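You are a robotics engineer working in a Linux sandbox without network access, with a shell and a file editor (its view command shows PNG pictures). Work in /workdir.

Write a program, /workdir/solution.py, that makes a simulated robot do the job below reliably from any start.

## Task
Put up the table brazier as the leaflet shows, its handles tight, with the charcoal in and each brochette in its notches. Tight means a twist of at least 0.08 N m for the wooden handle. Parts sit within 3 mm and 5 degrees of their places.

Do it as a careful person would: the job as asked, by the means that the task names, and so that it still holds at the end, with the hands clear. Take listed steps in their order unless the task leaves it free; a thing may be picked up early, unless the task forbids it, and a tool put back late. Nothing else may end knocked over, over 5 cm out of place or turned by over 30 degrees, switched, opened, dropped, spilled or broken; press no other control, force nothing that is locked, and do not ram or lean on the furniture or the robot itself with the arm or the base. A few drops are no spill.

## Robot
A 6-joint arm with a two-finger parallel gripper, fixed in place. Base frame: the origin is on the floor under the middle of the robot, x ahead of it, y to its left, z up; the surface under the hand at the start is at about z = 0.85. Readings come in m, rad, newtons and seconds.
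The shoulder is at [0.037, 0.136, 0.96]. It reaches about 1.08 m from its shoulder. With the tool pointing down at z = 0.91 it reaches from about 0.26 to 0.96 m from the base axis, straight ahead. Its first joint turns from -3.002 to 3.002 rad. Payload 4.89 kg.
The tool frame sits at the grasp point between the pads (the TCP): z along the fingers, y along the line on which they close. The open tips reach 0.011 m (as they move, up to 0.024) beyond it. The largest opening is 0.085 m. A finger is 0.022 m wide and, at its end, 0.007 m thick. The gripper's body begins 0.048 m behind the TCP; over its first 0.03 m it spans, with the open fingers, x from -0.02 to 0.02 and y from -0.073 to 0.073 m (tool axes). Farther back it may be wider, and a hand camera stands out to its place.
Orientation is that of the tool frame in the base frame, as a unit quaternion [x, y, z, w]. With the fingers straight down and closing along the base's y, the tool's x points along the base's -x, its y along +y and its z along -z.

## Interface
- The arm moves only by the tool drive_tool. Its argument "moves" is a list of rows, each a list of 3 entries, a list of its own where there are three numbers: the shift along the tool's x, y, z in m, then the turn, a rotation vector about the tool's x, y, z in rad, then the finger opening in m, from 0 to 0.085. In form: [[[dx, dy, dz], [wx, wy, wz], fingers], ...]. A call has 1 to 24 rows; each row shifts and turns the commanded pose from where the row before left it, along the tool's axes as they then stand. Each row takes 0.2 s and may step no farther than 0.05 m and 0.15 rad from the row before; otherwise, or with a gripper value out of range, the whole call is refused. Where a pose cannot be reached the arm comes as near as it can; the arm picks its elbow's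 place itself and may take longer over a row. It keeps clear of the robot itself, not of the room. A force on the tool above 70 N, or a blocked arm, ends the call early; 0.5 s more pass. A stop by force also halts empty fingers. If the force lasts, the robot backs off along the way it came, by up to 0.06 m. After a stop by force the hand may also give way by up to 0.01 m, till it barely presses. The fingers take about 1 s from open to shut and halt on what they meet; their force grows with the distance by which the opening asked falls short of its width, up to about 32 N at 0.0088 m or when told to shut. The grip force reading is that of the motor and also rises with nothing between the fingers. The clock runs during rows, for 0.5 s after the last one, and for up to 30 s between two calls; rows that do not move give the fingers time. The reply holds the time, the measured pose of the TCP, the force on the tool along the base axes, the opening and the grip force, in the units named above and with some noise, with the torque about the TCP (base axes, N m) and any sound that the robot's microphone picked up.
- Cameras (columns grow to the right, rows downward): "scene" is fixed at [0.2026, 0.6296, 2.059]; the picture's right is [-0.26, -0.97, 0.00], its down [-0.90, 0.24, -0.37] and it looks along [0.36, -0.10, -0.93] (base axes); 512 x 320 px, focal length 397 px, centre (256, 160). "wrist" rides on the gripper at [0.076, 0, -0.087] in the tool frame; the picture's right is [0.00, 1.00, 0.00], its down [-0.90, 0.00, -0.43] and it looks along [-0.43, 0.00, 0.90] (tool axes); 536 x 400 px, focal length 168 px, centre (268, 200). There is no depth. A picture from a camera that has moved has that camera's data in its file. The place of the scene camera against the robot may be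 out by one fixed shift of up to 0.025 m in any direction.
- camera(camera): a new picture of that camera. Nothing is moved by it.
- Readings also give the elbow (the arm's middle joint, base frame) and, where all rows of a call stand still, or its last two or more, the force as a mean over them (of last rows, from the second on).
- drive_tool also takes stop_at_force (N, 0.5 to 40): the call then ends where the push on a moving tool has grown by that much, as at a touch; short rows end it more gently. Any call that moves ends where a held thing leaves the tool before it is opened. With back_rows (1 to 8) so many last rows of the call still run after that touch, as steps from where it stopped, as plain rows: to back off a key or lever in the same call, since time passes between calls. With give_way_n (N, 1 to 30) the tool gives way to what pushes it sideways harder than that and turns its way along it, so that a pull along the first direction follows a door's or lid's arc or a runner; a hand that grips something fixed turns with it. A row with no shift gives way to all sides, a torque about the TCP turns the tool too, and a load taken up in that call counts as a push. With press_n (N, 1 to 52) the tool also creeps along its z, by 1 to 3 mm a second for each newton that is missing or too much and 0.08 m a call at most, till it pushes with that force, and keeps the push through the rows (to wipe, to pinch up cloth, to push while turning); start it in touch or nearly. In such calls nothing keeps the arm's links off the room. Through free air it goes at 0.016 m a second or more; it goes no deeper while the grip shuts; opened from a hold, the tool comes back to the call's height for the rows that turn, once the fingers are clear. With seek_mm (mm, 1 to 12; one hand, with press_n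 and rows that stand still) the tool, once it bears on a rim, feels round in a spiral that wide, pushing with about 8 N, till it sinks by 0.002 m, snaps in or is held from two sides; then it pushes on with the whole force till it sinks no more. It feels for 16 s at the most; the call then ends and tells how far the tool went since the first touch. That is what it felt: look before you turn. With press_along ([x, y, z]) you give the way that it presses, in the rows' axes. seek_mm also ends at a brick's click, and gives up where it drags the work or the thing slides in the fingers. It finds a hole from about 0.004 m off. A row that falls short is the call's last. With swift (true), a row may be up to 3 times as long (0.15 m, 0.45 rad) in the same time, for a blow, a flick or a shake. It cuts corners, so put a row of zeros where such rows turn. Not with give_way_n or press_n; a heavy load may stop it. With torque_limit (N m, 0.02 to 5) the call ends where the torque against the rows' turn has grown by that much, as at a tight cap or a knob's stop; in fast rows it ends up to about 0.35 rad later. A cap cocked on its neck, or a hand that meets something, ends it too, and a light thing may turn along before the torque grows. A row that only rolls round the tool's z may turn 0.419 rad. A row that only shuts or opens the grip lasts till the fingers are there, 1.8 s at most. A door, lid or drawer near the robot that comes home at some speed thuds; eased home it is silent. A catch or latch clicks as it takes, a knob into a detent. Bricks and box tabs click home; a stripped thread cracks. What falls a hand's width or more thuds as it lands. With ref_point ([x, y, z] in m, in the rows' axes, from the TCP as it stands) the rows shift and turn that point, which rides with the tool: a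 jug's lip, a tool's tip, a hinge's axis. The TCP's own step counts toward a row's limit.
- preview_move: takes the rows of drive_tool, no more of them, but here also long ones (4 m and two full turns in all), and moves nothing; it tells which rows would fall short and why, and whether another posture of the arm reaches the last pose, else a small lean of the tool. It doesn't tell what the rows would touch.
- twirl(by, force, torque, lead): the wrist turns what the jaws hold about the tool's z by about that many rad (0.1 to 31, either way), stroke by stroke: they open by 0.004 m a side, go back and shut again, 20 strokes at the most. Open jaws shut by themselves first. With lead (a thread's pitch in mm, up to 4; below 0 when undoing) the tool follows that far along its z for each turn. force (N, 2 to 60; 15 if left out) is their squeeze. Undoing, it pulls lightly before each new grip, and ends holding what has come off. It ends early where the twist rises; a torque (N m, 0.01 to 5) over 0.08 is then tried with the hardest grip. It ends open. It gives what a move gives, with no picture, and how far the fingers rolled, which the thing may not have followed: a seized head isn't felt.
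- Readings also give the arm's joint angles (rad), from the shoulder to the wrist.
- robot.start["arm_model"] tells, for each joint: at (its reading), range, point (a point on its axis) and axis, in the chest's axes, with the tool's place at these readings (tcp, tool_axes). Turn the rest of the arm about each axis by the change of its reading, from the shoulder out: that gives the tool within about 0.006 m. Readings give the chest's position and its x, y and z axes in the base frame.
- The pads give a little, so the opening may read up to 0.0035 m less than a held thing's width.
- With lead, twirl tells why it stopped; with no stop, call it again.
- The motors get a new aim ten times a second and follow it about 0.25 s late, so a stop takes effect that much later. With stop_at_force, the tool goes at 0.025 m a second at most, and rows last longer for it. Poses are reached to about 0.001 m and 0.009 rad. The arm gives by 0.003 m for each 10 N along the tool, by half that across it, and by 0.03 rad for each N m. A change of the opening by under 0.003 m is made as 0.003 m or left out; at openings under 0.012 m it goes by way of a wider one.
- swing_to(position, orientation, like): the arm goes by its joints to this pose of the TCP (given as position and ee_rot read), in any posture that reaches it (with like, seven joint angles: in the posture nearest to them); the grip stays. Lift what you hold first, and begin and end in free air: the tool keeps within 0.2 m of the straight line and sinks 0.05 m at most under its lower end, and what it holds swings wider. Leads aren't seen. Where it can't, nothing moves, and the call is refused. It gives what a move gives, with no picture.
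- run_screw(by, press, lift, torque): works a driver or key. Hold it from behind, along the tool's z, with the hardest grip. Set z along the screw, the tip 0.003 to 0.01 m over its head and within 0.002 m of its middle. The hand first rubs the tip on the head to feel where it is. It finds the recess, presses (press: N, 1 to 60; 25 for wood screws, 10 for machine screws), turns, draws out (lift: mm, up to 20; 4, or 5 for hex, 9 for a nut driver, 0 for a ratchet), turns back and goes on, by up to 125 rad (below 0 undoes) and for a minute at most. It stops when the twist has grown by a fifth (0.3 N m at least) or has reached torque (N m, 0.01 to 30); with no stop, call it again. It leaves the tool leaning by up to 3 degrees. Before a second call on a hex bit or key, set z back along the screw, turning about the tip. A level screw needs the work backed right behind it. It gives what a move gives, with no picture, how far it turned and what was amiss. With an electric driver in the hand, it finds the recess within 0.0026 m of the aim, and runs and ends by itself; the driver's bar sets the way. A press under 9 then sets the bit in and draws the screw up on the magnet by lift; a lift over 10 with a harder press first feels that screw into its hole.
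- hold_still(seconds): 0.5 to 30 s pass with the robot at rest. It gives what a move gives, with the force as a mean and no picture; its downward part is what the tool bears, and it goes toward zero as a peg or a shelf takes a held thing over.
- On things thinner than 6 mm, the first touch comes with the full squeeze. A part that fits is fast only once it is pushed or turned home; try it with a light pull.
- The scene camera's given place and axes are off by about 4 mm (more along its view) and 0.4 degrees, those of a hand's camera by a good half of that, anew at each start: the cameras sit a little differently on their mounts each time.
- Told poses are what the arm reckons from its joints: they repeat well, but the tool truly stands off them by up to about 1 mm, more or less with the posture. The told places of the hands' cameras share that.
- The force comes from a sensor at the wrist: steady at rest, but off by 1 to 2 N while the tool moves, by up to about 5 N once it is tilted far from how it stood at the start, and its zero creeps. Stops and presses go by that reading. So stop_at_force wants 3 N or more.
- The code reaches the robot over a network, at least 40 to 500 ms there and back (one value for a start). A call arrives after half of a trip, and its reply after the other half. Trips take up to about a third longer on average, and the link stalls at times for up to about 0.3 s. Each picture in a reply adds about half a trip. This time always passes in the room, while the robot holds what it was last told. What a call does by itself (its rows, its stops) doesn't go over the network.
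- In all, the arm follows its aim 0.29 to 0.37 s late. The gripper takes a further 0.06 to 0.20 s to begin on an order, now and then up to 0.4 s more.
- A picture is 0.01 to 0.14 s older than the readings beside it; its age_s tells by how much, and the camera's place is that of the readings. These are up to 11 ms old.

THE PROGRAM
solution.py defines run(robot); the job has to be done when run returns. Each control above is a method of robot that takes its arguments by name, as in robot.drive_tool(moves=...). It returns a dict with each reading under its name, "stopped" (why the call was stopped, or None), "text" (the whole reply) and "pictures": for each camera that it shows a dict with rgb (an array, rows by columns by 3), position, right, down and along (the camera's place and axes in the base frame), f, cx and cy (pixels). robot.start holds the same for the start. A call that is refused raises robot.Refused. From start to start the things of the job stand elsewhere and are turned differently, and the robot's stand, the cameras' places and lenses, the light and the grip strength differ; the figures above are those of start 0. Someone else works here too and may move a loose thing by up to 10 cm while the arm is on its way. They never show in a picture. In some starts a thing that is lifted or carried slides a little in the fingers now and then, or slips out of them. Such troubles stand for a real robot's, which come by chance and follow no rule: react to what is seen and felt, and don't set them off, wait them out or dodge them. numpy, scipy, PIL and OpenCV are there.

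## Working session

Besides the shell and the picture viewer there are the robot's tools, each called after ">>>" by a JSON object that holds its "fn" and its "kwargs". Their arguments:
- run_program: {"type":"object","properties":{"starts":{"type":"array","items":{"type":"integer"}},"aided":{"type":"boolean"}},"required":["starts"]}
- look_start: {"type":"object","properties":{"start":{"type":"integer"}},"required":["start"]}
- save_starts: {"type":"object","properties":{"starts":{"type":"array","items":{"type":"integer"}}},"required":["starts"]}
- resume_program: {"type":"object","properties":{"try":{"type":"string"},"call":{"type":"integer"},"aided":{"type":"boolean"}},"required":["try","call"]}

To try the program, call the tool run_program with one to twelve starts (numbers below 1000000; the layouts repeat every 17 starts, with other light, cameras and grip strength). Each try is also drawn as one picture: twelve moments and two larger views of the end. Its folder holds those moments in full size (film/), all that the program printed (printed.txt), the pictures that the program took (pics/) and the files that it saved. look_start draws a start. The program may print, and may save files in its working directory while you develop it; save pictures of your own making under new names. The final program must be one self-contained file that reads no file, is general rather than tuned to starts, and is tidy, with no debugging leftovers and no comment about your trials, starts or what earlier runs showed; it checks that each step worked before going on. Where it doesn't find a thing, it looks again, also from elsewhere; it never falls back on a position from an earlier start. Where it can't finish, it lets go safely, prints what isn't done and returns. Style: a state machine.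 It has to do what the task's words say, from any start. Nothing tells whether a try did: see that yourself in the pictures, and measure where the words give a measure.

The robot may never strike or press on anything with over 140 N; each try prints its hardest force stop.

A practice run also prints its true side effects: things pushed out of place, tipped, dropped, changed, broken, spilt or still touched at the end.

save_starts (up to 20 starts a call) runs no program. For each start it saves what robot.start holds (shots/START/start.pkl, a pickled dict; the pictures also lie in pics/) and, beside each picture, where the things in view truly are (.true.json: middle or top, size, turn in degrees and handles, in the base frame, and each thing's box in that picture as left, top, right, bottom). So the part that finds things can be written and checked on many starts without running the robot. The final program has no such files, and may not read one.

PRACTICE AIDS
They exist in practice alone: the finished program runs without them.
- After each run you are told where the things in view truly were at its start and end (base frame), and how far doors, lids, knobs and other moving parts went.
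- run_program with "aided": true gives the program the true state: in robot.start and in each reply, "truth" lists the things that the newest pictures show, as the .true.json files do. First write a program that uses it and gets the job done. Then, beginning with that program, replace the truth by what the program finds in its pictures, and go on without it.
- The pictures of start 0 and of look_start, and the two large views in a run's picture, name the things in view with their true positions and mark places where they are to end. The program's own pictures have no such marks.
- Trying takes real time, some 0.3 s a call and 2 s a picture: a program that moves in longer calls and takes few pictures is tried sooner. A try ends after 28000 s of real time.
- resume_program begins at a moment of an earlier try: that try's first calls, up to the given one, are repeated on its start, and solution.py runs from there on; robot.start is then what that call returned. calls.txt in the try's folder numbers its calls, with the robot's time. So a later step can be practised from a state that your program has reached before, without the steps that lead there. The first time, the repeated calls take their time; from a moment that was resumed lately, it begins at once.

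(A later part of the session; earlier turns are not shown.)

View /workdir/v/o.png

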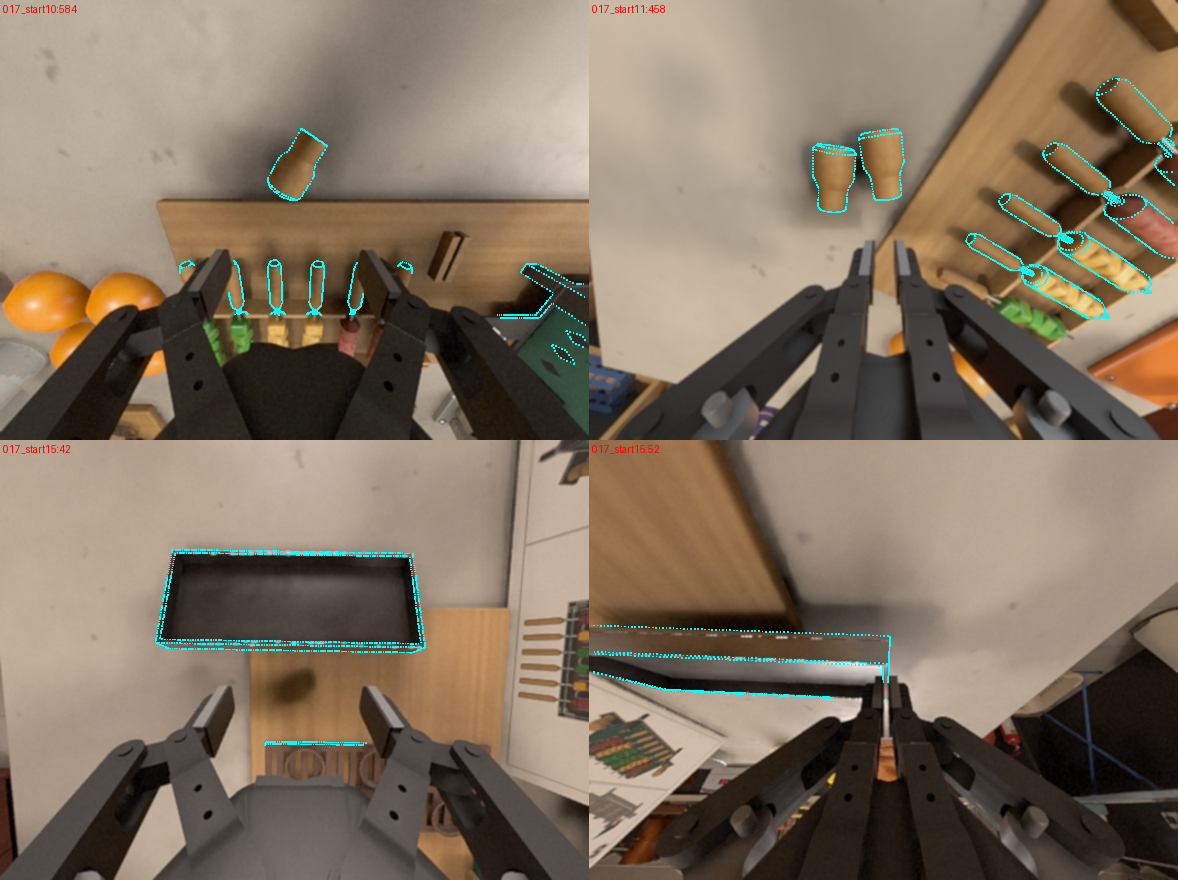

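```bash
cd /workdir && wc -l src/* && ls dev runs
```

```text
   90 src/00_head.py
  109 src/10_shape.py
  111 src/20_models.py
  134 src/30_vision.py
  167 src/40_kinds.py
   76 src/50_room.py
  146 src/55_search.py
  210 src/60_arm.py
  248 src/70_site.py
  102 src/80_plan.py
  354 src/90_job.py
 1747 total
dev:
base.py
build.sh
collect.py
e1.py
e2.py
e3.py
e4.py
e5.py
e6.py
e7.py
e8.py
ed.py
fitdims.py
g1.pkl
g1.py
g2.py
g3.py
g4.py
g5.py
geo.py
hook.py
kin.py
lib.py
ov.py
par.sh
res.py
resume.py
show.py
t1.py
t10.py
t11.py
t12.py
t13.py
t14.py
t15.py
t16.py
t17.py
t18.py
t19.py
t2.py
t20.py
t21.py
t22.py
t23.py
t3.py
t4.py
t5.py
t6.py
t7.py
t8.py
t9.py

runs:
002_start1
003_start0
004_start14
005_start14
006_start14
007_start14
008_start14
008_start6
009_start1
009_start10
009_start11
009_start13
009_start2
009_start3
009_start4
009_start5
009_start6
009_start7
009_start8
009_start9
010_start0
010_start8
011_start0
011_start8
012_start0
013_start0
014_start0
014_start3
014_start8
015_start0
016_start0
016_start3
016_start8
017_start0
017_start10
017_start11
017_start12
017_start15
017_start16
017_start2
017_start3
017_start4
017_start7
017_start8
017_start9
```

```bash
cd /workdir && cat src/00_head.py src/10_shape.py src/20_models.py src/40_kinds.py
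```

```text
"""Puts up the table brazier: pan, grate, charcoal, end plates, sides, handles, brochettes.

Every part has a small solid model. Its edges are fitted to pictures of the hand camera:
on the table before it is taken, in the fingers before it is set down, and in its place
afterwards. Grasps and paths are chosen against a height map of all that has been seen.
Lengths are in metres, but the solids of the models are written in millimetres.
"""
import collections
import dataclasses
import enum
import functools
import itertools
import math

import cv2
import numpy as np
from scipy.linalg import block_diag
from scipy.spatial import ConvexHull
from scipy.spatial.transform import Rotation

MM = 0.001
DEG = math.pi / 180
EX, EY, EZ = np.eye(3)
HOME = np.eye(4)


# ---------------------------------------------------------------- poses (4 x 4 matrices)

def norm(vectors):
    return np.linalg.norm(vectors, axis=-1)


def unit(vectors):
    vectors = np.asarray(vectors, float)
    return vectors / np.maximum(norm(vectors), 1e-12)[..., None]


def pose(position=(0, 0, 0), axes=None):
    matrix = np.eye(4)
    matrix[:3, 3] = position
    if axes is not None:
        matrix[:3, :3] = axes
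    return matrix


def shift(x=0.0, y=0.0, z=0.0):
    return pose((x, y, z))


def nudge(twist):
    """The pose made of a shift and a rotation vector."""
    return pose(twist[:3], cv2.Rodrigues(np.array(twist[3:], float))[0])


def turn(axis, angle):
    return nudge((0, 0, 0, *(unit(axis) * angle)))


def inverse(matrix):
    return pose(-matrix[:3, :3].T @ matrix[:3, 3], matrix[:3, :3].T)


def carry(matrix, points):
    return np.asarray(points) @ matrix[:3, :3].T + matrix[:3, 3]


def between(first, second):
    """Shift and rotation vector that lead from one pose to another, in the first one's axes."""
    step = inverse(first) @ second
    return np.r_[step[:3, 3], Rotation.from_matrix(step[:3, :3]).as_rotvec()]


def blend(first, second, share):
    return first @ nudge(share * between(first, second))


def raised(matrix, height):
    return shift(z=height) @ matrix


def angle_between(first, second):
    return math.acos(np.clip(unit(first) @ unit(second), -1, 1))


def spins(count):
    """Evenly spread turns about z."""
    return [turn(EZ, 2 * math.pi * k / count) for k in range(count)]


DOWNWARD = turn(EY, math.pi)


# ---------------------------------------------------------------- solid models

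def box(xs, ys, zs):
    """Corner points of a box given by its ranges in millimetres."""
    return np.array(list(itertools.product(xs, ys, zs)), float) * MM


def lathe(profile, centre=(0, 0), sides=24):
    """Points of a convex body of revolution about z; profile holds (radius, z) in millimetres."""
    angles = np.arange(sides) * 2 * math.pi / sides
    return np.array([(centre[0] + r * math.cos(a), centre[1] + r * math.sin(a), z)
                     for r, z in profile for a in angles]) * MM


def hull(*solids):
    return np.vstack(solids)


def mirrored(solids, xs=(1, -1), ys=(1, -1)):
    return [points * (sx, sy, 1) for sx in xs for sy in ys for points in solids]


class Shape:
    """A rigid thing made of convex solids; marks are closed lines on it, each with its normal."""

    def __init__(self, solids, marks=()):
        self.solids = list(solids)
        self.marks = list(marks)
        self.hulls = [ConvexHull(points) for points in self.solids]
        self.planes = [np.unique(solid.equations.round(7), axis=0) for solid in self.hulls]
        self.bounds = [(points.mean(0), norm(points - points.mean(0)).max()) for points in self.solids]
        self.corners = np.vstack(self.solids)
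        self.middle = (self.corners.min(0) + self.corners.max(0)) / 2
        self.radius = norm(self.corners - self.middle).max()

    def edges(self):
        """Points along all edges: place, direction, the normals of both faces, and if it is sharp."""
        lines = []
        for points, solid in zip(self.solids, self.hulls):
            for face, neighbours in enumerate(solid.neighbors):
                for k, other in enumerate(neighbours):
                    one, two = solid.equations[face, :3], solid.equations[other, :3]
                    if other > face and one @ two < 0.9999:
                        lines.append((*points[np.delete(solid.simplices[face], k)], one, two, one @ two < 0.8))
        for line, normal in self.marks:
            lines += [(a, b, normal, normal, True) for a, b in zip(line, np.roll(line, -1, axis=0))]
        rows = []
        for a, b, one, two, sharp in lines:
            count = round(norm(b - a) / (2 * MM) + 0.2)
            rows += [(*(a + (i + 0.5) / count * (b - a)), *unit(b - a), *one, *two, sharp) for i in range(count)]
        rows = np.array(rows)
        points, one, two = rows[:, :3], rows[:, 6:9], rows[:, 9:12]
        sunk = points - 0.05 * MM * unit(one + two)
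        rows = rows[(self.depth(sunk + 0.15 * MM * one) < 0) & (self.depth(sunk + 0.15 * MM * two) < 0)]
        return rows[:, :3], rows[:, 3:6], rows[:, 6:9], rows[:, 9:12], rows[:, 12] > 0

    def skin(self):
        """Points spread over the surface, the closer the smaller a solid is."""
        found = []
        for points, solid, (_, radius) in zip(self.solids, self.hulls, self.bounds):
            spacing = np.clip(radius / 4, 4 * MM, 9 * MM)
            spread = [points]
            for a, b, c in points[solid.simplices]:
                n = math.ceil(max(norm(b - a), norm(c - a), norm(c - b)) / spacing * 1.5)
                spread.append([a + (b - a) * i / n + (c - a) * j / n for i in range(n + 1) for j in range(n + 1 - i)])
            spread = np.vstack(spread)
            first = np.unique(np.floor(spread / spacing), axis=0, return_index=True)[1]
            found.append(spread[np.union1d(first, np.arange(len(points)))])
        found = np.vstack(found)
        return found[self.depth(found) < 0.5 * MM]

    def depth(self, points):
        """How deep the points lie in the thing; below zero, about how far they are from it."""
        return np.max([-(points @ p[:, :3].T + p[:, 3]).max(1) for p in self.planes], axis=0)

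    def hides(self, eye, points, margin=-0.05 * MM):
        """Which of the points the thing, grown by the margin, hides from the eye."""
        rays = points - eye
        ways = unit(rays)
        hidden = np.zeros(len(points), bool)

        def passing(middle, radius):
            offset = middle - eye
            return offset @ offset - (ways @ offset) ** 2 < (radius + 2 * max(margin, 0)) ** 2

        if not passing(self.middle, self.radius).any():
            return hidden
        for planes, bound in zip(self.planes, self.bounds):
            near = np.flatnonzero(passing(*bound) & ~hidden)
            if len(near):
                slope = rays[near] @ planes[:, :3].T
                slope[np.abs(slope) < 1e-12] = 1e-12
                at = (margin - planes[:, :3] @ eye - planes[:, 3]) / slope
                enter, leave = np.where(slope < 0, at, 0).max(1), np.where(slope > 0, at, 1).min(1)
                hidden[near] = np.maximum(enter, 0) < np.minimum(leave, 1)
        return hidden

    def shown(self, eye):
        """The edge points that show from the eye, their directions, and which of them are outline."""
        points, ways, one, two, sharp = self.edges
        first, second = (one * (eye - points)).sum(1) > 0, (two * (eye - points)).sum(1) > 0
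        outline = first != second
        index = np.flatnonzero(outline | (first & second & sharp))
        index = index[~self.hides(eye, points[index])]
        return points[index], ways[index], outline[index]


# ---------------------------------------------------------------- the hand

WIDE_OPEN = 0.085
PAD_HALF_WIDTH = 11 * MM
CAMERA_MOUNT = pose((0.076, 0, -0.088), [(0, -0.9022, -0.4313), (1, 0, 0), (0, -0.4313, 0.9022)])


def fingertip(opening):
    """How far the tips reach beyond the TCP; the fingers swing on links as they open."""
    link = 57.15 * MM
    return 24.3 * MM - link + math.sqrt(link ** 2 - (opening / 2 - 5.5 * MM) ** 2)


@functools.cache
def hand_shape(millimetres, whole):
    y, tip = millimetres / 2, fingertip(millimetres * MM) / MM
    finger = [box((-11, 11), (y, y + 7.5), (tip - 37.5, tip)),
              hull(box((-11, 11), (y + 2, y + 9), (tip - 17,)), box((-14, 14), (y + 1, y + 18), (tip - 36, tip - 48))),
              hull(box((-20, 20), (y + 1, y + 20), (tip - 39,)), box((-20, 20), (8, 72), (-60, -80)))]
    solids = mirrored(finger, xs=(1,)) + [box((-22, 22), (-40, 40), (-85, -48))]
    if whole:
        solids += [lathe([(42, -82), (42, -200)], sides=12), box((-62, -30), (-22, 22), (-122, -84)),
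                   box((62, 102), (-15, 15), (-122, -80))]
    return Shape(solids)


def hand(opening, whole=True):
    """The gripper at this opening: whole, or only as much of it as its own camera sees."""
    return hand_shape(round(float(np.clip(opening, 0, WIDE_OPEN)) / MM), whole)


# ---------------------------------------------------------------- the board and what stands round it

TABLE_HEIGHT = 0.85
BOARD_THICKNESS = 12 * MM
BOARD = Shape([box((-120, 109), (-469, 469), (-12, 0))])
FITTINGS = Shape([box((x - 2, x + 2), (-460, -238), (0, 23)) for x in (-5, 96)]
                 + mirrored([box((-92, -44), (200, 216), (0, 11)), box((93, 108), (167, 215), (0, 11)),
                             box((93, 108), (25, 73), (0, 11))], xs=(1,)))
LEAFLET = hull(box((122, 450), (314, 756), (-12,)), box((269, 450), (314, 756), (256,)))
MILL = [lathe([(150, -12), (150, 230)], (330, 200)), box((142, 200), (175, 220), (-12, 112))]
CLUTTER = Shape([LEAFLET, *MILL, box((200, 450), (-900, 20), (-12, 450)), box((250, 450), (0, 320), (-12, 380)),
                 box((-60, 200), (-900, -488), (-12, 70)), box((-120, 200), (-900, -650), (-12, 260)),
                 box((-450, 200), (730, 900), (-12, 100))])


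# ---------------------------------------------------------------- the brazier's parts

FRAME_HEIGHT = 30 * MM
POST = [box((46.2, 55.8), (111.1, 120.4), (0, 42)), box((44.7, 55.8), (109.3, 120.4), (-30, -3)),
        box((54.5, 55.8), (101.1, 111.1), (0, 42)), box((44.5, 46.3), (101.1, 111.1), (0, 42)),
        box((36, 46.2), (119.5, 120.4), (0, 42)), box((36, 46.2), (109.5, 111.6), (0, 42))]
STUD = [box((-16, 16), (120.4, 175.5), (-3, 0)), lathe([(3.2, 0), (3.2, 14)], (0, 160), 12)]
FRAME = Shape([box((-55.8, 55.8), (-120.4, 120.4), (-3, 0))] + mirrored(POST) + mirrored(STUD, xs=(1,)))

PAN = Shape([box((-105, 105), (-42.5, 42.5), (0, 3))]
            + mirrored([box((-105, 105), (39.5, 42.5), (3, 16))], xs=(1,))
            + mirrored([box((102, 105), (-39.5, 39.5), (3, 16))], ys=(1,)))

RINGS = [(x, y) for y in (-23.5, 23.5) for x in (-68, 0, 68)]
GRATE = Shape([box((-105, 105), (-42.5, 42.5), (0, 4)), box((-20, 20), (-2, 2), (4, 22))]
              + [lathe([(18.5, 4), (18.5, 8.5)], centre) for centre in RINGS],
              [(lathe([(15.5, 8.5)], centre, 32), EZ) for centre in RINGS])

BRIQUETTE = Shape([lathe([(12.6, -10.5), (14, -8.7), (14, 8.7), (12.6, 10.5)])])

HANDLE = Shape([lathe([(11, -26), (11, -10)]), lathe([(11, -10), (15, -2), (15, 17.3), (12.5, 20)])],
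               [(lathe([(4.5, -26)], sides=12), -EZ)])

SKEWER = [lathe([(4.4, -113.3), (6.1, -108), (6.1, -65), (4.2, -60.3)], sides=16),
          lathe([(2, -60.3), (2, -42)], sides=8), lathe([(1.4, 42), (1.4, 63), (0.6, 68)], sides=8)]
SAUSAGE = Shape(SKEWER + [lathe([(3.5, -42), (10.2, -34.5), (10.2, 34.5), (3.5, 42)], sides=12)])
CUBES = Shape(SKEWER + [lathe([(8, -42.3), (10.5, -39.5), (10.5, 39.5), (8, 42.3)], sides=12)])

NOTCHES = (-85, -51, -17, 17, 51, 85)


def diamonds(count, pitch):
    corners = np.array([(-5, 1.5, 22), (0, 1.5, 30), (5, 1.5, 22), (0, 1.5, 14)])
    return [((corners * (1, side, 1) + ((k - (count - 1) / 2) * pitch, 0, 0)) * MM, side * EY)
            for k in range(count) for side in (1, -1)]


def teeth():
    def flanks(half_gap):
        return zip([-109.5] + [x + half_gap for x in NOTCHES], [x - half_gap for x in NOTCHES] + [109.5])

    return [hull(box(foot, (-1.5, 1.5), (53.5,)), box(top, (-1.5, 1.5), (60,)))
            for foot, top in zip(flanks(2.7), flanks(8))]


END_PLATE = Shape([box((-44.5, 44.5), (-1.5, 1.5), (0, 60))], diamonds(3, 20))
SIDE = Shape([box((-109.5, 109.5), (-1.5, 1.5), (0, 53.5))] + teeth(), diamonds(9, 21))


class Thing:
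    """A shape at a pose in the base frame."""

    def __init__(self, shape, at):
        self.shape = shape
        self.pose = at

    @property
    def middle(self):
        return carry(self.pose, self.shape.middle)

    def hides(self, eye, points, margin):
        back = inverse(self.pose)
        return self.shape.hides(carry(back, eye), carry(back, points), margin)


# ---------------------------------------------------------------- kinds of parts

# Colours as ranges of log(red / green), log(blue / green) and log(green), each less that of the table.
ANY = (-9, 9)
STEEL = ((-0.15, 0.08), (-0.07, 0.22), ANY)
SOOT = ((-0.08, 0.08), (-0.07, 0.14), (-9, -0.5))
RUST = ((0.13, 0.34), (-0.3, 0.02), (-9, -0.45))
ENAMEL = ((-9, -0.06), (-0.45, 0.05), ANY)
WOOD = ((0.17, 0.37), (-0.55, -0.22), ANY)
MINCE = ((0.35, 9), (-0.2, 0.05), ANY)
POULTRY = ((0.0, 0.37), (-9, -0.43), (-0.55, 9))
PEPPER = ((-9, -0.22), (-9, -0.33), ANY)

LYING = turn(EY, 90 * DEG)
TOP_TO_ROBOT = turn(EY, -90 * DEG)
ALONGSIDE = turn(EZ, 90 * DEG)
Grasp = collections.namedtuple("Grasp", "tool width cost lean")


@dataclasses.dataclass(eq=False)
class Kind:
    """What is known about one kind of part."""

    name: str
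    count: int
    shape: Shape
    paint: list                 # points in it, each lot with the colour that shows there
    attitudes: list             # ways in which it may be found lying or standing
    twins: list                 # turns that leave it looking the same
    grasps: list
    homes: tuple = ()           # its holders on the board
    rests: tuple = ()           # ways to set it on the table for a new grip, the handiest first
    round: bool = False
    squeeze: float = WIDE_OPEN  # by how much less than its width the fingers are asked to open
    snag: float = 11 * MM       # stopped this far above its seat, it has caught on something
    leeway: float = 1.8 * MM    # how far off its seat it may be left


def attitudes(rest, period=0, step=1):
    return [turn(EZ, yaw * DEG) @ rest for yaw in np.arange(0, max(period, step), step)]


def pinches(bite, width, leans, cost=0.0):
    """Grasps whose lowest fingertip corner stands at the bite's origin. The fingers come down the bite's
    z and close along its y; they lean about that line, with the camera on either side."""
    tip = fingertip(width)
    for lean in leans:
        for side, half_turn in itertools.product((1, -1) if lean else (1,), spins(2)):
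            angle = side * lean * DEG
            corner = carry(turn(EY, angle), (-side * PAD_HALF_WIDTH, 0, 0))
            tool = shift(-corner[0] * 0.7 * min(lean / 30, 1), 0, -corner[2]) @ turn(EY, angle) @ shift(z=-tip)
            yield Grasp(bite @ tool @ half_turn, width, cost + lean / 30, lean)


def spot(x, y, z, yaw=0):
    """A pose from millimetres and degrees."""
    return shift(x * MM, y * MM, z * MM) @ turn(EZ, yaw * DEG)


def from_above(x, y, z):
    return spot(x, y, z) @ DOWNWARD


def from_side(z, depth):
    """A bite square to the axis of a round part, reaching past that axis by the depth."""
    return shift(z=z * MM) @ inverse(LYING) @ from_above(0, 0, -depth)


def pan_grasps():
    for x in (0, -20, 20, -40, 40):
        yield from pinches(from_above(x, 41, 5.5), 3 * MM, (0, 10, 20, 30, 40), abs(x) / 40)
    for y in (0, -20, 20):
        yield from pinches(from_above(103.5, y, 5.5) @ turn(EZ, 90 * DEG), 3 * MM, (0, 15, 30, 40), 3 + abs(y) / 40)


def grate_grasps():
    yield from pinches(from_above(0, 0, 10.5), 4 * MM, (0, 10, 20, 30, 40))


def briquette_grasps():
    yield from pinches(from_above(0, 0, -3.5), 28 * MM, (0, 10, 20, 32, 45, 58))
    yield from pinches(from_above(0, 0, -7), 28 * MM, (35, 45, 55), 2)
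    for z in (0, 4):
        yield from pinches(from_side(z, 6), 28 * MM, (0, 15), 1 + z / 4)
    yield from pinches(from_side(0, 6) @ turn(EZ, 90 * DEG), 21 * MM, (0, 15), 2)


def plate_grasps(offsets):
    for x in offsets:
        yield from pinches(from_above(x, 0, 42), 3 * MM, (0, 10, 20, 30, 40), abs(x) / 30)


def handle_grasps():
    yield from pinches(from_above(0, 0, -2), 30 * MM, (0, 3, 6, 35, 45, 55))
    yield from pinches(DOWNWARD @ from_above(0, 0, -15), 30 * MM, (35, 45, 55), 2)
    for z in (6, 12, 0):
        yield from pinches(from_side(z, 7), 30 * MM, (0, 15), 1 + abs(z - 6) / 6)
    yield from pinches(from_side(-3, 7) @ turn(EZ, 90 * DEG), 46 * MM, (0, 15), 3)


def brochette_grasps():
    for z, cost in ((-75, 0), (-86, 0.3), (-98, 0.8)):
        for depth, extra in ((7.5, 0), (4, 0.7)):
            yield from pinches(from_side(z, depth), 12 * MM, (0, 15, 30), cost + extra)


def brochette_kind(name, shape, colour):
    paint = [(box((0,), (0,), range(-34, 35, 17)), colour), (box((0,), (0,), (-104, -86, -68)), WOOD)]
    rack = tuple(spot(45.5, -252 - 39 * k, 16) @ LYING for k in range(6))
    return Kind(name, 2, shape, paint, attitudes(LYING, 360, 3), spins(24), list(brochette_grasps()),
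                homes=rack, rests=(LYING,), round=True, squeeze=4 * MM)


def plate_kind(name, shape, painted, holders, offsets):
    standing_or_flat = attitudes(HOME, 180, 3) + attitudes(turn(EX, 90 * DEG), 360, 4)
    paint = [(box(painted, (0,), (36, 48)), ENAMEL)]
    return Kind(name, 2, shape, paint, standing_or_flat, spins(2), list(plate_grasps(offsets)), homes=tuple(holders))


ASH_PAN = Kind("ash pan", 1, PAN, [(box((-85, -40, 0, 40, 85), (-25, 25), (3,)), STEEL)],
               attitudes(HOME, 180, 3), spins(2), list(pan_grasps()), rests=(ALONGSIDE,))
FIRE_GRATE = Kind("grate", 1, GRATE, [(box((-100, -68, -34, 0, 34, 68, 100), (-39, 0, 39), (4,)), RUST)],
                  attitudes(HOME, 180, 3), spins(2), list(grate_grasps()), rests=(ALONGSIDE,), leeway=1.2 * MM)
CHARCOAL = Kind("briquette", 6, BRIQUETTE, [(box((-6, 6), (-6, 6), (-4, 4)), SOOT)],
                attitudes(HOME) + attitudes(LYING, 180, 15), spins(24) + [spin @ DOWNWARD for spin in spins(24)],
                list(briquette_grasps()), rests=(HOME, TOP_TO_ROBOT), round=True,
                squeeze=4.5 * MM, snag=2.2 * MM, leeway=2.4 * MM)
END = plate_kind("end plate", END_PLATE, (-34, -12, 12, 34), [spot(-68, y, 0) for y in (-208, 208)], (0, -15, 15))
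NOTCHED_SIDE = plate_kind("notched side", SIDE, (-98, -60, -20, 20, 60, 98),
                          [spot(100.5, y, 0, 90) for y in (-120, 120)], (0, -34, 34, -68, 68))
KNOB = Kind("handle", 2, HANDLE, [(box((-5, 5), (-5, 5), (-18, 12)), WOOD)],
            [HOME, DOWNWARD] + attitudes(LYING, 360, 12), spins(24), list(handle_grasps()),
            rests=(HOME, TOP_TO_ROBOT), round=True, leeway=2.4 * MM)
KEFTA = brochette_kind("kefta brochette", SAUSAGE, MINCE)
CHICKEN = brochette_kind("chicken brochette", CUBES, POULTRY)
PEPPERS = brochette_kind("pepper brochette", CUBES, PEPPER)
BROCHETTES = (KEFTA, PEPPERS, CHICKEN)
KINDS = (NOTCHED_SIDE, END, *BROCHETTES, FIRE_GRATE, ASH_PAN, CHARCOAL, KNOB)

# The leaflet's steps: a kind of part and its seat in the frame's axes.
Step = collections.namedtuple("Step", "kind seat")
STEPS = ([Step(ASH_PAN, spot(0, 0, 0, 90)), Step(FIRE_GRATE, spot(0, 0, 16, 90))]
         + [Step(CHARCOAL, spot(-y, x, 30.5)) for x, y in RINGS]
         + [Step(END, spot(0, y, 0)) for y in (115.5, -115.5)]
         + [Step(NOTCHED_SIDE, spot(x, 0, 0, 90)) for x in (50.5, -50.5)]
         + [Step(KNOB, spot(0, y, 26)) for y in (160, -160)]
         + [Step(kind, spot(0, y, 55.3) @ LYING)
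            for kind, y in zip((KEFTA, CHICKEN, PEPPERS, PEPPERS, CHICKEN, KEFTA), NOTCHES)])


class Part(Thing):
    """A loose part; step is the number of the step that it has been set in place for, if any."""

    def __init__(self, kind, at):
        super().__init__(kind.shape, at)
        self.kind = kind
        self.step = None
        self.setbacks = 0

    def misfit(self, place):
        """By how far and by what angle the part is off a place, whichever way round it may sit."""
        distance = norm(self.middle - carry(place, self.shape.middle))
        if self.kind.round:
            return distance, min(angle_between((self.pose @ twin)[:3, 2], place[:3, 2]) for twin in self.kind.twins)
        return distance, min(norm(between(self.pose @ twin, place)[3:]) for twin in self.kind.twins)
```

```bash
cd /workdir && cat src/30_vision.py src/50_room.py src/55_search.py
```

```text
# ---------------------------------------------------------------- pictures and edge fits

class View:
    """A picture with its camera's pose, and the hand as it stood in it."""

    def __init__(self, picture, correction=HOME, gripper=None):
        axes = Rotation.from_matrix(np.array([picture[k] for k in ("right", "down", "along")]).T).as_matrix()
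        self.told = pose(picture["position"], axes)
        self.camera = self.told @ correction
        self.gripper = gripper
        self.focal = picture["f"]
        self.centre = np.array([picture["cx"], picture["cy"]]) - 0.5
        self.image = cv2.GaussianBlur(np.asarray(picture["rgb"], np.float32), (0, 0), 0.6)
        self.size = np.array(self.image.shape[1::-1])
        self.grain = np.percentile(norm(self.image[:, 1:] - self.image[:, :-1]), 40)

    @property
    def eye(self):
        return self.camera[:3, 3]

    def pixels(self, points):
        """Where points of the base frame show, and which of them lie in the picture."""
        local = carry(inverse(self.camera), points)
        spots = local[..., :2] / np.maximum(local[..., 2:], 1e-6) * self.focal + self.centre
        return spots, ((spots > 3) & (spots < self.size - 4)).all(-1)

    def sample(self, image, spots, method=cv2.INTER_LINEAR):
        return cv2.remap(image, spots.astype(np.float32), None, method, borderMode=cv2.BORDER_REPLICATE)

    def sees(self, points, others=()):
        """Which points lie in the picture, hidden neither by the hand nor by the other things."""
        free = self.pixels(points)[1]
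        blockers = [(thing, 0.3 * MM) for thing in others] + [(self.gripper, 0.8 * MM)] * bool(self.gripper)
        for thing, margin in blockers:
            if free.any():
                free[free] = ~thing.hides(self.eye, points[free], margin)
        return free

    def strength(self, contrast):
        """A contrast across an edge on a scale from 0 (grain) to 1 (plain edge)."""
        return np.clip((contrast - self.grain) / (12 + 2 * self.grain), 0, 1)

    def nearest_edges(self, spots, normals, reach):
        """How far along each normal the likeliest edge lies, in pixels, and how strong it is."""
        steps = np.arange(-reach - 1, reach + 1.01, 0.5)
        lines = spots[:, None] + steps[:, None] * normals[:, None]
        aside = normals[:, None, ::-1] * (-1, 1)
        profile = sum(self.sample(self.image, lines + k * aside, cv2.INTER_CUBIC) for k in (-1, 0, 1)) / 3
        slope = norm(profile[:, 2:] - profile[:, :-2])
        before, here, after = slope[:, :-2], slope[:, 1:-1], slope[:, 2:]
        merit = np.sqrt(here) * (here >= before) * (here >= after) * np.exp(-(steps[2:-2] / reach) ** 2)
        best = np.arange(len(spots)), merit.argmax(1)
        bend = np.minimum(before[best] - 2 * here[best] + after[best], -1e-6)
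        offsets = steps[2:-2][best[1]] + np.clip(0.25 * (before[best] - after[best]) / bend, -0.5, 0.5)
        return offsets, self.strength(here[best]) * (merit[best] > 0)


class Tracing:
    """The edges of a shape that show in one view, to be laid over the picture."""

    def __init__(self, shape, at, view, others):
        self.view = view
        points, ways, outline = shape.shown(carry(inverse(at), view.eye))
        free = view.sees(carry(at, points), others)
        self.points, self.ways, self.outline = points[free], ways[free], outline[free]
        self.share = free.mean() if len(free) else 0.0

    def compare(self, at, reach):
        """Offsets to the picture's edges, their weights, and how the offsets change with the points."""
        view = self.view
        relative = inverse(view.camera) @ at
        local = carry(relative, self.points)
        depth = np.maximum(local[:, 2:], 0.01)
        ways = self.ways @ relative[:3, :3].T
        along = (ways[:, :2] - local[:, :2] * ways[:, 2:] / depth) * view.focal / depth
        normals = unit(along)[:, ::-1] * (-1, 1)
        offsets, strengths = view.nearest_edges(local[:, :2] / depth * view.focal + view.centre, normals, reach)
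        lengths = np.minimum(norm(along) * 2 * MM, 2.5)
        pull = np.c_[normals, -(normals * local[:, :2]).sum(1) / depth[:, 0]] * view.focal / depth
        return offsets, strengths, lengths, pull, local, relative

    def support(self, at):
        """How much of the traced edges the picture bears out, and how long they are in pixels."""
        offsets, strengths, lengths = self.compare(at, 2)[:3]
        weights = lengths * np.where(self.outline, 1, 0.3)
        return weights @ (strengths * np.exp(-(offsets / 1.1) ** 2)) / weights.sum(), weights.sum()


def tracings(shape, at, views, others):
    traced = [Tracing(shape, at, view, others) for view in views]
    return [tracing for tracing in traced if len(tracing.points) >= 8]


def support(shape, at, views, others=()):
    """The share of a shape's edges that the views bear out."""
    results = np.array([tracing.support(at) for tracing in tracings(shape, at, views, others)]).reshape(-1, 2)
    return results[:, 0] @ results[:, 1] / (results[:, 1].sum() + 10)


def belief(shifts, turns, about=HOME):
    """How firmly a pose is held to its prior, from standard deviations in millimetres and degrees
    along the axes of a pivot, which is given in the pose's own axes."""
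    axes = about[:3, :3].T
    at_pivot = np.block([[axes, axes @ np.cross(np.eye(3), about[:3, 3]).T], [np.zeros((3, 3)), axes]])
    scaled = at_pivot / np.r_[np.broadcast_to(shifts, 3) * MM, np.broadcast_to(turns, 3) * DEG][:, None]
    return scaled.T @ scaled


def fit(shape, start, views, others, firmness, reaches=(5, 3, 2, 1.5), prior=None, recalibrate=False):
    """The pose near the start that lays the shape's edges on those of the views.

    With recalibrate, the camera's place on its mount is fitted too and the views are corrected.
    """
    at, prior = start, start if prior is None else prior
    stiffness = block_diag(firmness, belief(4, 0.5) if recalibrate else belief(1e-3, 1e-4))
    for reach in reaches:
        traced = tracings(shape, at, views, others)
        for _ in range(3 if traced else 0):
            remount = between(views[0].told, views[0].camera) * recalibrate
            matrix, vector = stiffness, -stiffness @ np.r_[between(prior, at), remount]
            for tracing in traced:
                offsets, strengths, lengths, pull, local, relative = tracing.compare(at, reach)
                own = pull @ relative[:3, :3]
                rows = np.c_[own, np.cross(tracing.points, own), -pull, -np.cross(local, pull)]
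                weights = strengths * lengths * np.where(tracing.outline, 0.3, 0.15) / (1 + (offsets / (0.35 * reach)) ** 2)
                matrix = matrix + rows.T @ (rows * weights[:, None])
                vector = vector + rows.T @ (weights * offsets)
            step = np.linalg.solve(matrix, vector)
            at = at @ nudge(step[:6])
            for view in views if recalibrate else ():
                view.camera = view.camera @ nudge(step[6:])
    return at


# ---------------------------------------------------------------- free space

class Room:
    """A height map of the table and the things on it, in the board's axes."""

    CELL = 1.5 * MM
    CORNER = np.array([-0.55, -0.9])
    CELLS = (667, 1200)
    GROWTH = (1, 1, 2, 4, 6)
    WIDEST = sum(GROWTH) * CELL

    def __init__(self, board, things):
        self.origin = board.pose
        self.back = inverse(board.pose)
        self.heights = np.full(self.CELLS, -BOARD_THICKNESS, np.float32)
        for thing in (board, *things):
            for solid in thing.shape.solids:
                self.add(carry(self.back @ thing.pose, solid))

    def add(self, solid):
        low, high = self.cell(solid.min(0)), self.cell(solid.max(0)) + 1
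        xs, ys = (self.CORNER[k] + np.arange(low[k], high[k], dtype=np.float32) * self.CELL for k in (0, 1))
        top, bottom = np.full((len(xs), len(ys)), solid[:, 2].max()), solid[:, 2].min()
        for a, b, c, d in np.unique(ConvexHull(solid).equations.round(6), axis=0):
            level = (0.4 * self.CELL * math.hypot(a, b) - a * xs[:, None] - b * ys - d) / math.copysign(max(abs(c), 1e-6), c)
            top, bottom = (np.minimum(top, level), bottom) if math.copysign(1, c) > 0 else (top, np.maximum(bottom, level))
        patch = self.heights[low[0]:high[0], low[1]:high[1]]
        patch[:] = np.where(top >= bottom - 1e-5, np.maximum(patch, top), patch)

    def cell(self, local):
        return np.clip(np.rint((local[..., :2] - self.CORNER) / self.CELL), 0, np.subtract(self.CELLS, 1)).astype(int)

    def grown(self):
        maps = [self.heights]
        for cells in self.GROWTH:
            maps.append(cv2.dilate(maps[-1], cv2.getStructuringElement(cv2.MORPH_ELLIPSE, (2 * cells + 1,) * 2)))
        return np.stack(maps, -1)

    def above(self, points):
        """How high each point stands over what lies under it."""
        local = carry(self.back, points)
        cell = self.cell(local)
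        return local[..., 2] - self.heights[cell[..., 0], cell[..., 1]]

    def ground(self, points):
        """The points dropped onto what is broad enough to bear a part; none on tall things."""
        local = carry(self.back, points)
        cell = self.cell(local)
        local[:, 2] = cv2.morphologyEx(self.heights, cv2.MORPH_OPEN, np.ones((23, 23)))[cell[:, 0], cell[:, 1]]
        return carry(self.origin, local[local[:, 2] < 0.06])

    def clearance(self, points):
        """The least distance of the points from anything in the map, up to WIDEST; below zero, inside."""
        local = carry(self.back, points)
        cell = self.cell(local)
        gaps = local[:, 2:] - self.grown[cell[:, 0], cell[:, 1]]
        return np.minimum(gaps, np.cumsum((0,) + self.GROWTH) * self.CELL).max(1).min()

    def in_sight(self, eye, points):
        shares = np.geomspace(0.03, 1, 40)[:, None, None]
        return (self.above(points + shares * (eye - points)) > -1 * MM).all(0)

    def settle(self, shape, at):
        """The pose in which the shape comes to rest here, tipping over an edge if it must."""
        middle = carry(at, shape.middle)
        points = carry(at, shape.skin) - middle
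        tilt = np.eye(3)
        for step in (12, 6, 3, 1.5):
            tilts = np.array([tilt] + [turn(spin[:3, 0], k * step * DEG)[:3, :3] @ tilt for spin in spins(8) for k in (1, 2)])
            needs = -self.above(points @ tilts.transpose(0, 2, 1) + middle).min(1)
            best = np.argmin(needs + 0.2 * MM * (np.arange(len(tilts)) > 0))
            tilt = tilts[best]
        return pose(middle + needs[best] * EZ, tilt) @ pose(-middle) @ at


# ---------------------------------------------------------------- finding things

def board_guesses(view):
    """Rough poses of the board in the scene picture, best first: a long plank of wood,
    the dark frame on its middle, the green sides along its far edge."""
    cell, height = 6 * MM, 25 * MM
    x, y = np.meshgrid(np.arange(-0.17, 0.18, cell), np.arange(-0.5, 0.5, cell), indexing="ij")
    plank = (np.abs(x + 5 * MM) < 0.115) & (np.abs(y) < 0.469)
    frame = (np.abs(x) < 0.056) & (np.abs(y) < 0.12)
    sides = (np.abs(x - 0.112) < 0.022) & (np.abs(y) < 0.23)
    patterns = np.float32([plank & ~frame & ~sides, 1 - 0.4 * plank - 1.2 * frame - 0.8 * sides, sides])
    red, green, blue = np.moveaxis(np.log(view.image + 10), -1, 0)
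    features = [red - blue, green, np.maximum(green - red, -0.1)]
    floor = np.stack(np.meshgrid(np.arange(-0.1, 1.4, cell), np.arange(-1.4, 1.4, cell), [0], indexing="ij"), -1)[:, :, 0]
    faint = np.float32(0.03 * (np.indices(floor.shape[:2]).sum(0) % 2))
    found = []
    for yaw in np.arange(-60, 61, 2) * DEG:
        plane = shift(z=TABLE_HEIGHT + height) @ turn(EZ, yaw)
        spots, inside = view.pixels(carry(plane, floor))
        match = sum(cv2.matchTemplate(np.where(inside, view.sample(feature, spots), np.median(feature)) + faint,
                                      pattern, cv2.TM_CCOEFF_NORMED) for feature, pattern in zip(features, patterns))
        corner = np.unravel_index(match.argmax(), match.shape)
        found.append((match.max(), plane @ pose(floor[corner] - (x[0, 0], y[0, 0], height - BOARD_THICKNESS))))
    return apart(found, 0.08)


def apart(scored, distance, centre=(0, 0, 0)):
    """The best of the scored poses, each with its centre at least the distance from all better ones."""
    kept, places = [], np.zeros((0, 3))
    for score, at in sorted(scored, key=lambda item: -item[0]):
        if (norm(places - carry(at, centre)) > distance).all():
            kept.append((score, at))
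            places = np.vstack([places, carry(at, centre)])
    return kept


def tints(rgb):
    red, green, blue = np.moveaxis(np.log(rgb + 8), -1, 0)
    return np.stack([red - green, blue - green, green], -1)


def likeness(tint, colour):
    """How well tints, less that of the table, go with a colour: 1 within its ranges, 0 well outside."""
    low, high = np.array(colour, np.float32).T
    outside = np.maximum(np.maximum(low - tint, tint - high), 0) / np.float32((0.07, 0.07, 0.2))
    return np.clip(1 - outside.sum(-1), 0, 1)


class Sweep:
    """A view made ready for trying many poses at once: edges by direction, colours, and what is covered."""

    BINS = 8

    def __init__(self, view, white):
        self.view = view
        self.tint = tints(view.image) - np.float32(white)
        self.colours = {}
        dx, dy = (cv2.Sobel(view.image, -1, *order) / 8 for order in ((1, 0), (0, 1)))
        even, odd = (dx * dx - dy * dy).sum(2), 2 * (dx * dy).sum(2)
        size = np.hypot(even, odd) + 1e-6
        strength = view.strength(np.sqrt(size))
        leeway = np.ones((3, 3) if view.eye[2] > TABLE_HEIGHT + 0.2 else (5, 5))
        layers = []
        for angle in np.arange(self.BINS) * 2 * math.pi / self.BINS:
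            layer = strength * np.maximum((even * math.cos(angle) + odd * math.sin(angle)) / size, 0) ** 2
            layer = cv2.dilate(layer.astype(np.float32), leeway)
            layers.append(layer - 0.6 * cv2.blur(layer, (17, 17)))
        self.edges = np.stack(layers)
        self.free = np.pad(np.ones(np.subtract(size.shape, 4), np.float32), 2)
        self.cover(view.gripper)

    def cover(self, thing):
        for solid in thing.shape.solids:
            points = carry(thing.pose, solid)
            spots, inside = self.view.pixels(points[(points - self.view.eye) @ self.view.camera[:3, 2] > 0.005])
            if inside.any():
                outline = cv2.convexHull(spots.round().astype(np.int32))
                cv2.fillConvexPoly(self.free, outline, 0)
                cv2.polylines(self.free, [outline], True, 0, 2)

    def locate(self, points, places):
        """Pixels of the points, shifted to each of the places."""
        view = self.view
        shifts, local = np.float32(places @ view.camera[:3, :3]).T, np.float32(carry(inverse(view.camera), points)).T
        x, y, z = shifts[:, :, None] + local[:, None]
        scale = np.float32(view.focal) / np.maximum(z, 1e-3)
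        return tuple(np.clip(side * scale + np.float32(view.centre[k] + 0.5), 0, view.size[k] - 1).astype(np.int32)
                     for side, k in ((y, 1), (x, 0)))

    def painted(self, points, colour, places):
        """For each place, how many of the points show the colour and how many show at all, as shares."""
        if colour not in self.colours:
            self.colours[colour] = likeness(self.tint, colour)
        pixels = self.locate(points, places)
        free = self.free[pixels]
        return np.array([(self.colours[colour][pixels] * free).mean(1), free.mean(1)])

    def outlined(self, shape, axes, places):
        """For each place, how much of the shape's outline lies on edges and how much shows, as shares."""
        middle = pose(places.mean(0), axes)
        points, ways, one, two, _ = shape.edges
        to_eye = carry(inverse(middle), self.view.eye) - points
        pick = np.flatnonzero((one * to_eye).sum(1) * (two * to_eye).sum(1) < 0)
        pick = pick[::max(1, len(pick) // 50)]
        points, ways = points[pick] @ axes.T, ways[pick] @ axes.T
        along = np.subtract(*(self.view.pixels(points + middle[:3, 3] + k * MM * ways)[0] for k in (1, 0)))
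        bins = np.rint(np.arctan2(along[:, 0], -along[:, 1]) / math.pi * self.BINS).astype(int) % self.BINS
        pixels = self.locate(points, places)
        free = self.free[pixels]
        return np.array([(self.edges[(bins, *pixels)] * free).mean(1), free.mean(1)])


def pooled(shares):
    hits, shown = sum(shares)
    return hits / (shown + 0.1)


def colouring(paint, axes, places, sweeps):
    return np.min([np.ones(len(places))] + [pooled(sweep.painted(points @ axes.T, colour, places) for sweep in sweeps)
                                            for points, colour in paint], axis=0)


def scan(shape, paint, rests, sweeps, ground):
    """Poses, best first, at which the shape's outline and colours show if it rests on the ground points."""
    found = []
    tiles = np.unique(np.floor(ground[:, :2] / 0.08), axis=0, return_inverse=True)[1]
    for tile in range(tiles.max(initial=-1) + 1):
        points = ground[tiles == tile]
        shown = [sweep.free[sweep.locate(np.zeros((1, 3)), points)].mean() for sweep in sweeps]
        order = np.argsort([(share + 0.01) ** -1 * norm(sweep.view.eye - points[0]) for share, sweep in zip(shown, sweeps)])
        near = [sweeps[k] for k in order[:3]]
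        if paint and max(colouring([(box((0,), (0,), (z,)), paint[0][1])], np.eye(3), points, near).max() for z in (8, 40)) < 0.4:
            continue
        for rest in rests:
            axes = rest[:3, :3]
            places = points - (*(axes @ shape.middle)[:2], (shape.corners @ axes[2]).min() - rest[2, 3])
            coloured = colouring(paint, axes, places, near)
            places, coloured = places[coloured > 0.45], coloured[coloured > 0.45]
            if len(places):
                scores = coloured * pooled(sweep.outlined(shape, axes, places) for sweep in near)
                best = np.argsort(-scores)[:40]
                far = best[norm(places[best] - places[best[0]]) > 0.02]
                found += [(scores[k], pose(places[k], axes)) for k in (best[0], *far[:1])]
    return apart([item for item in found if item[0] > 0.08], 0.014, shape.middle)
```

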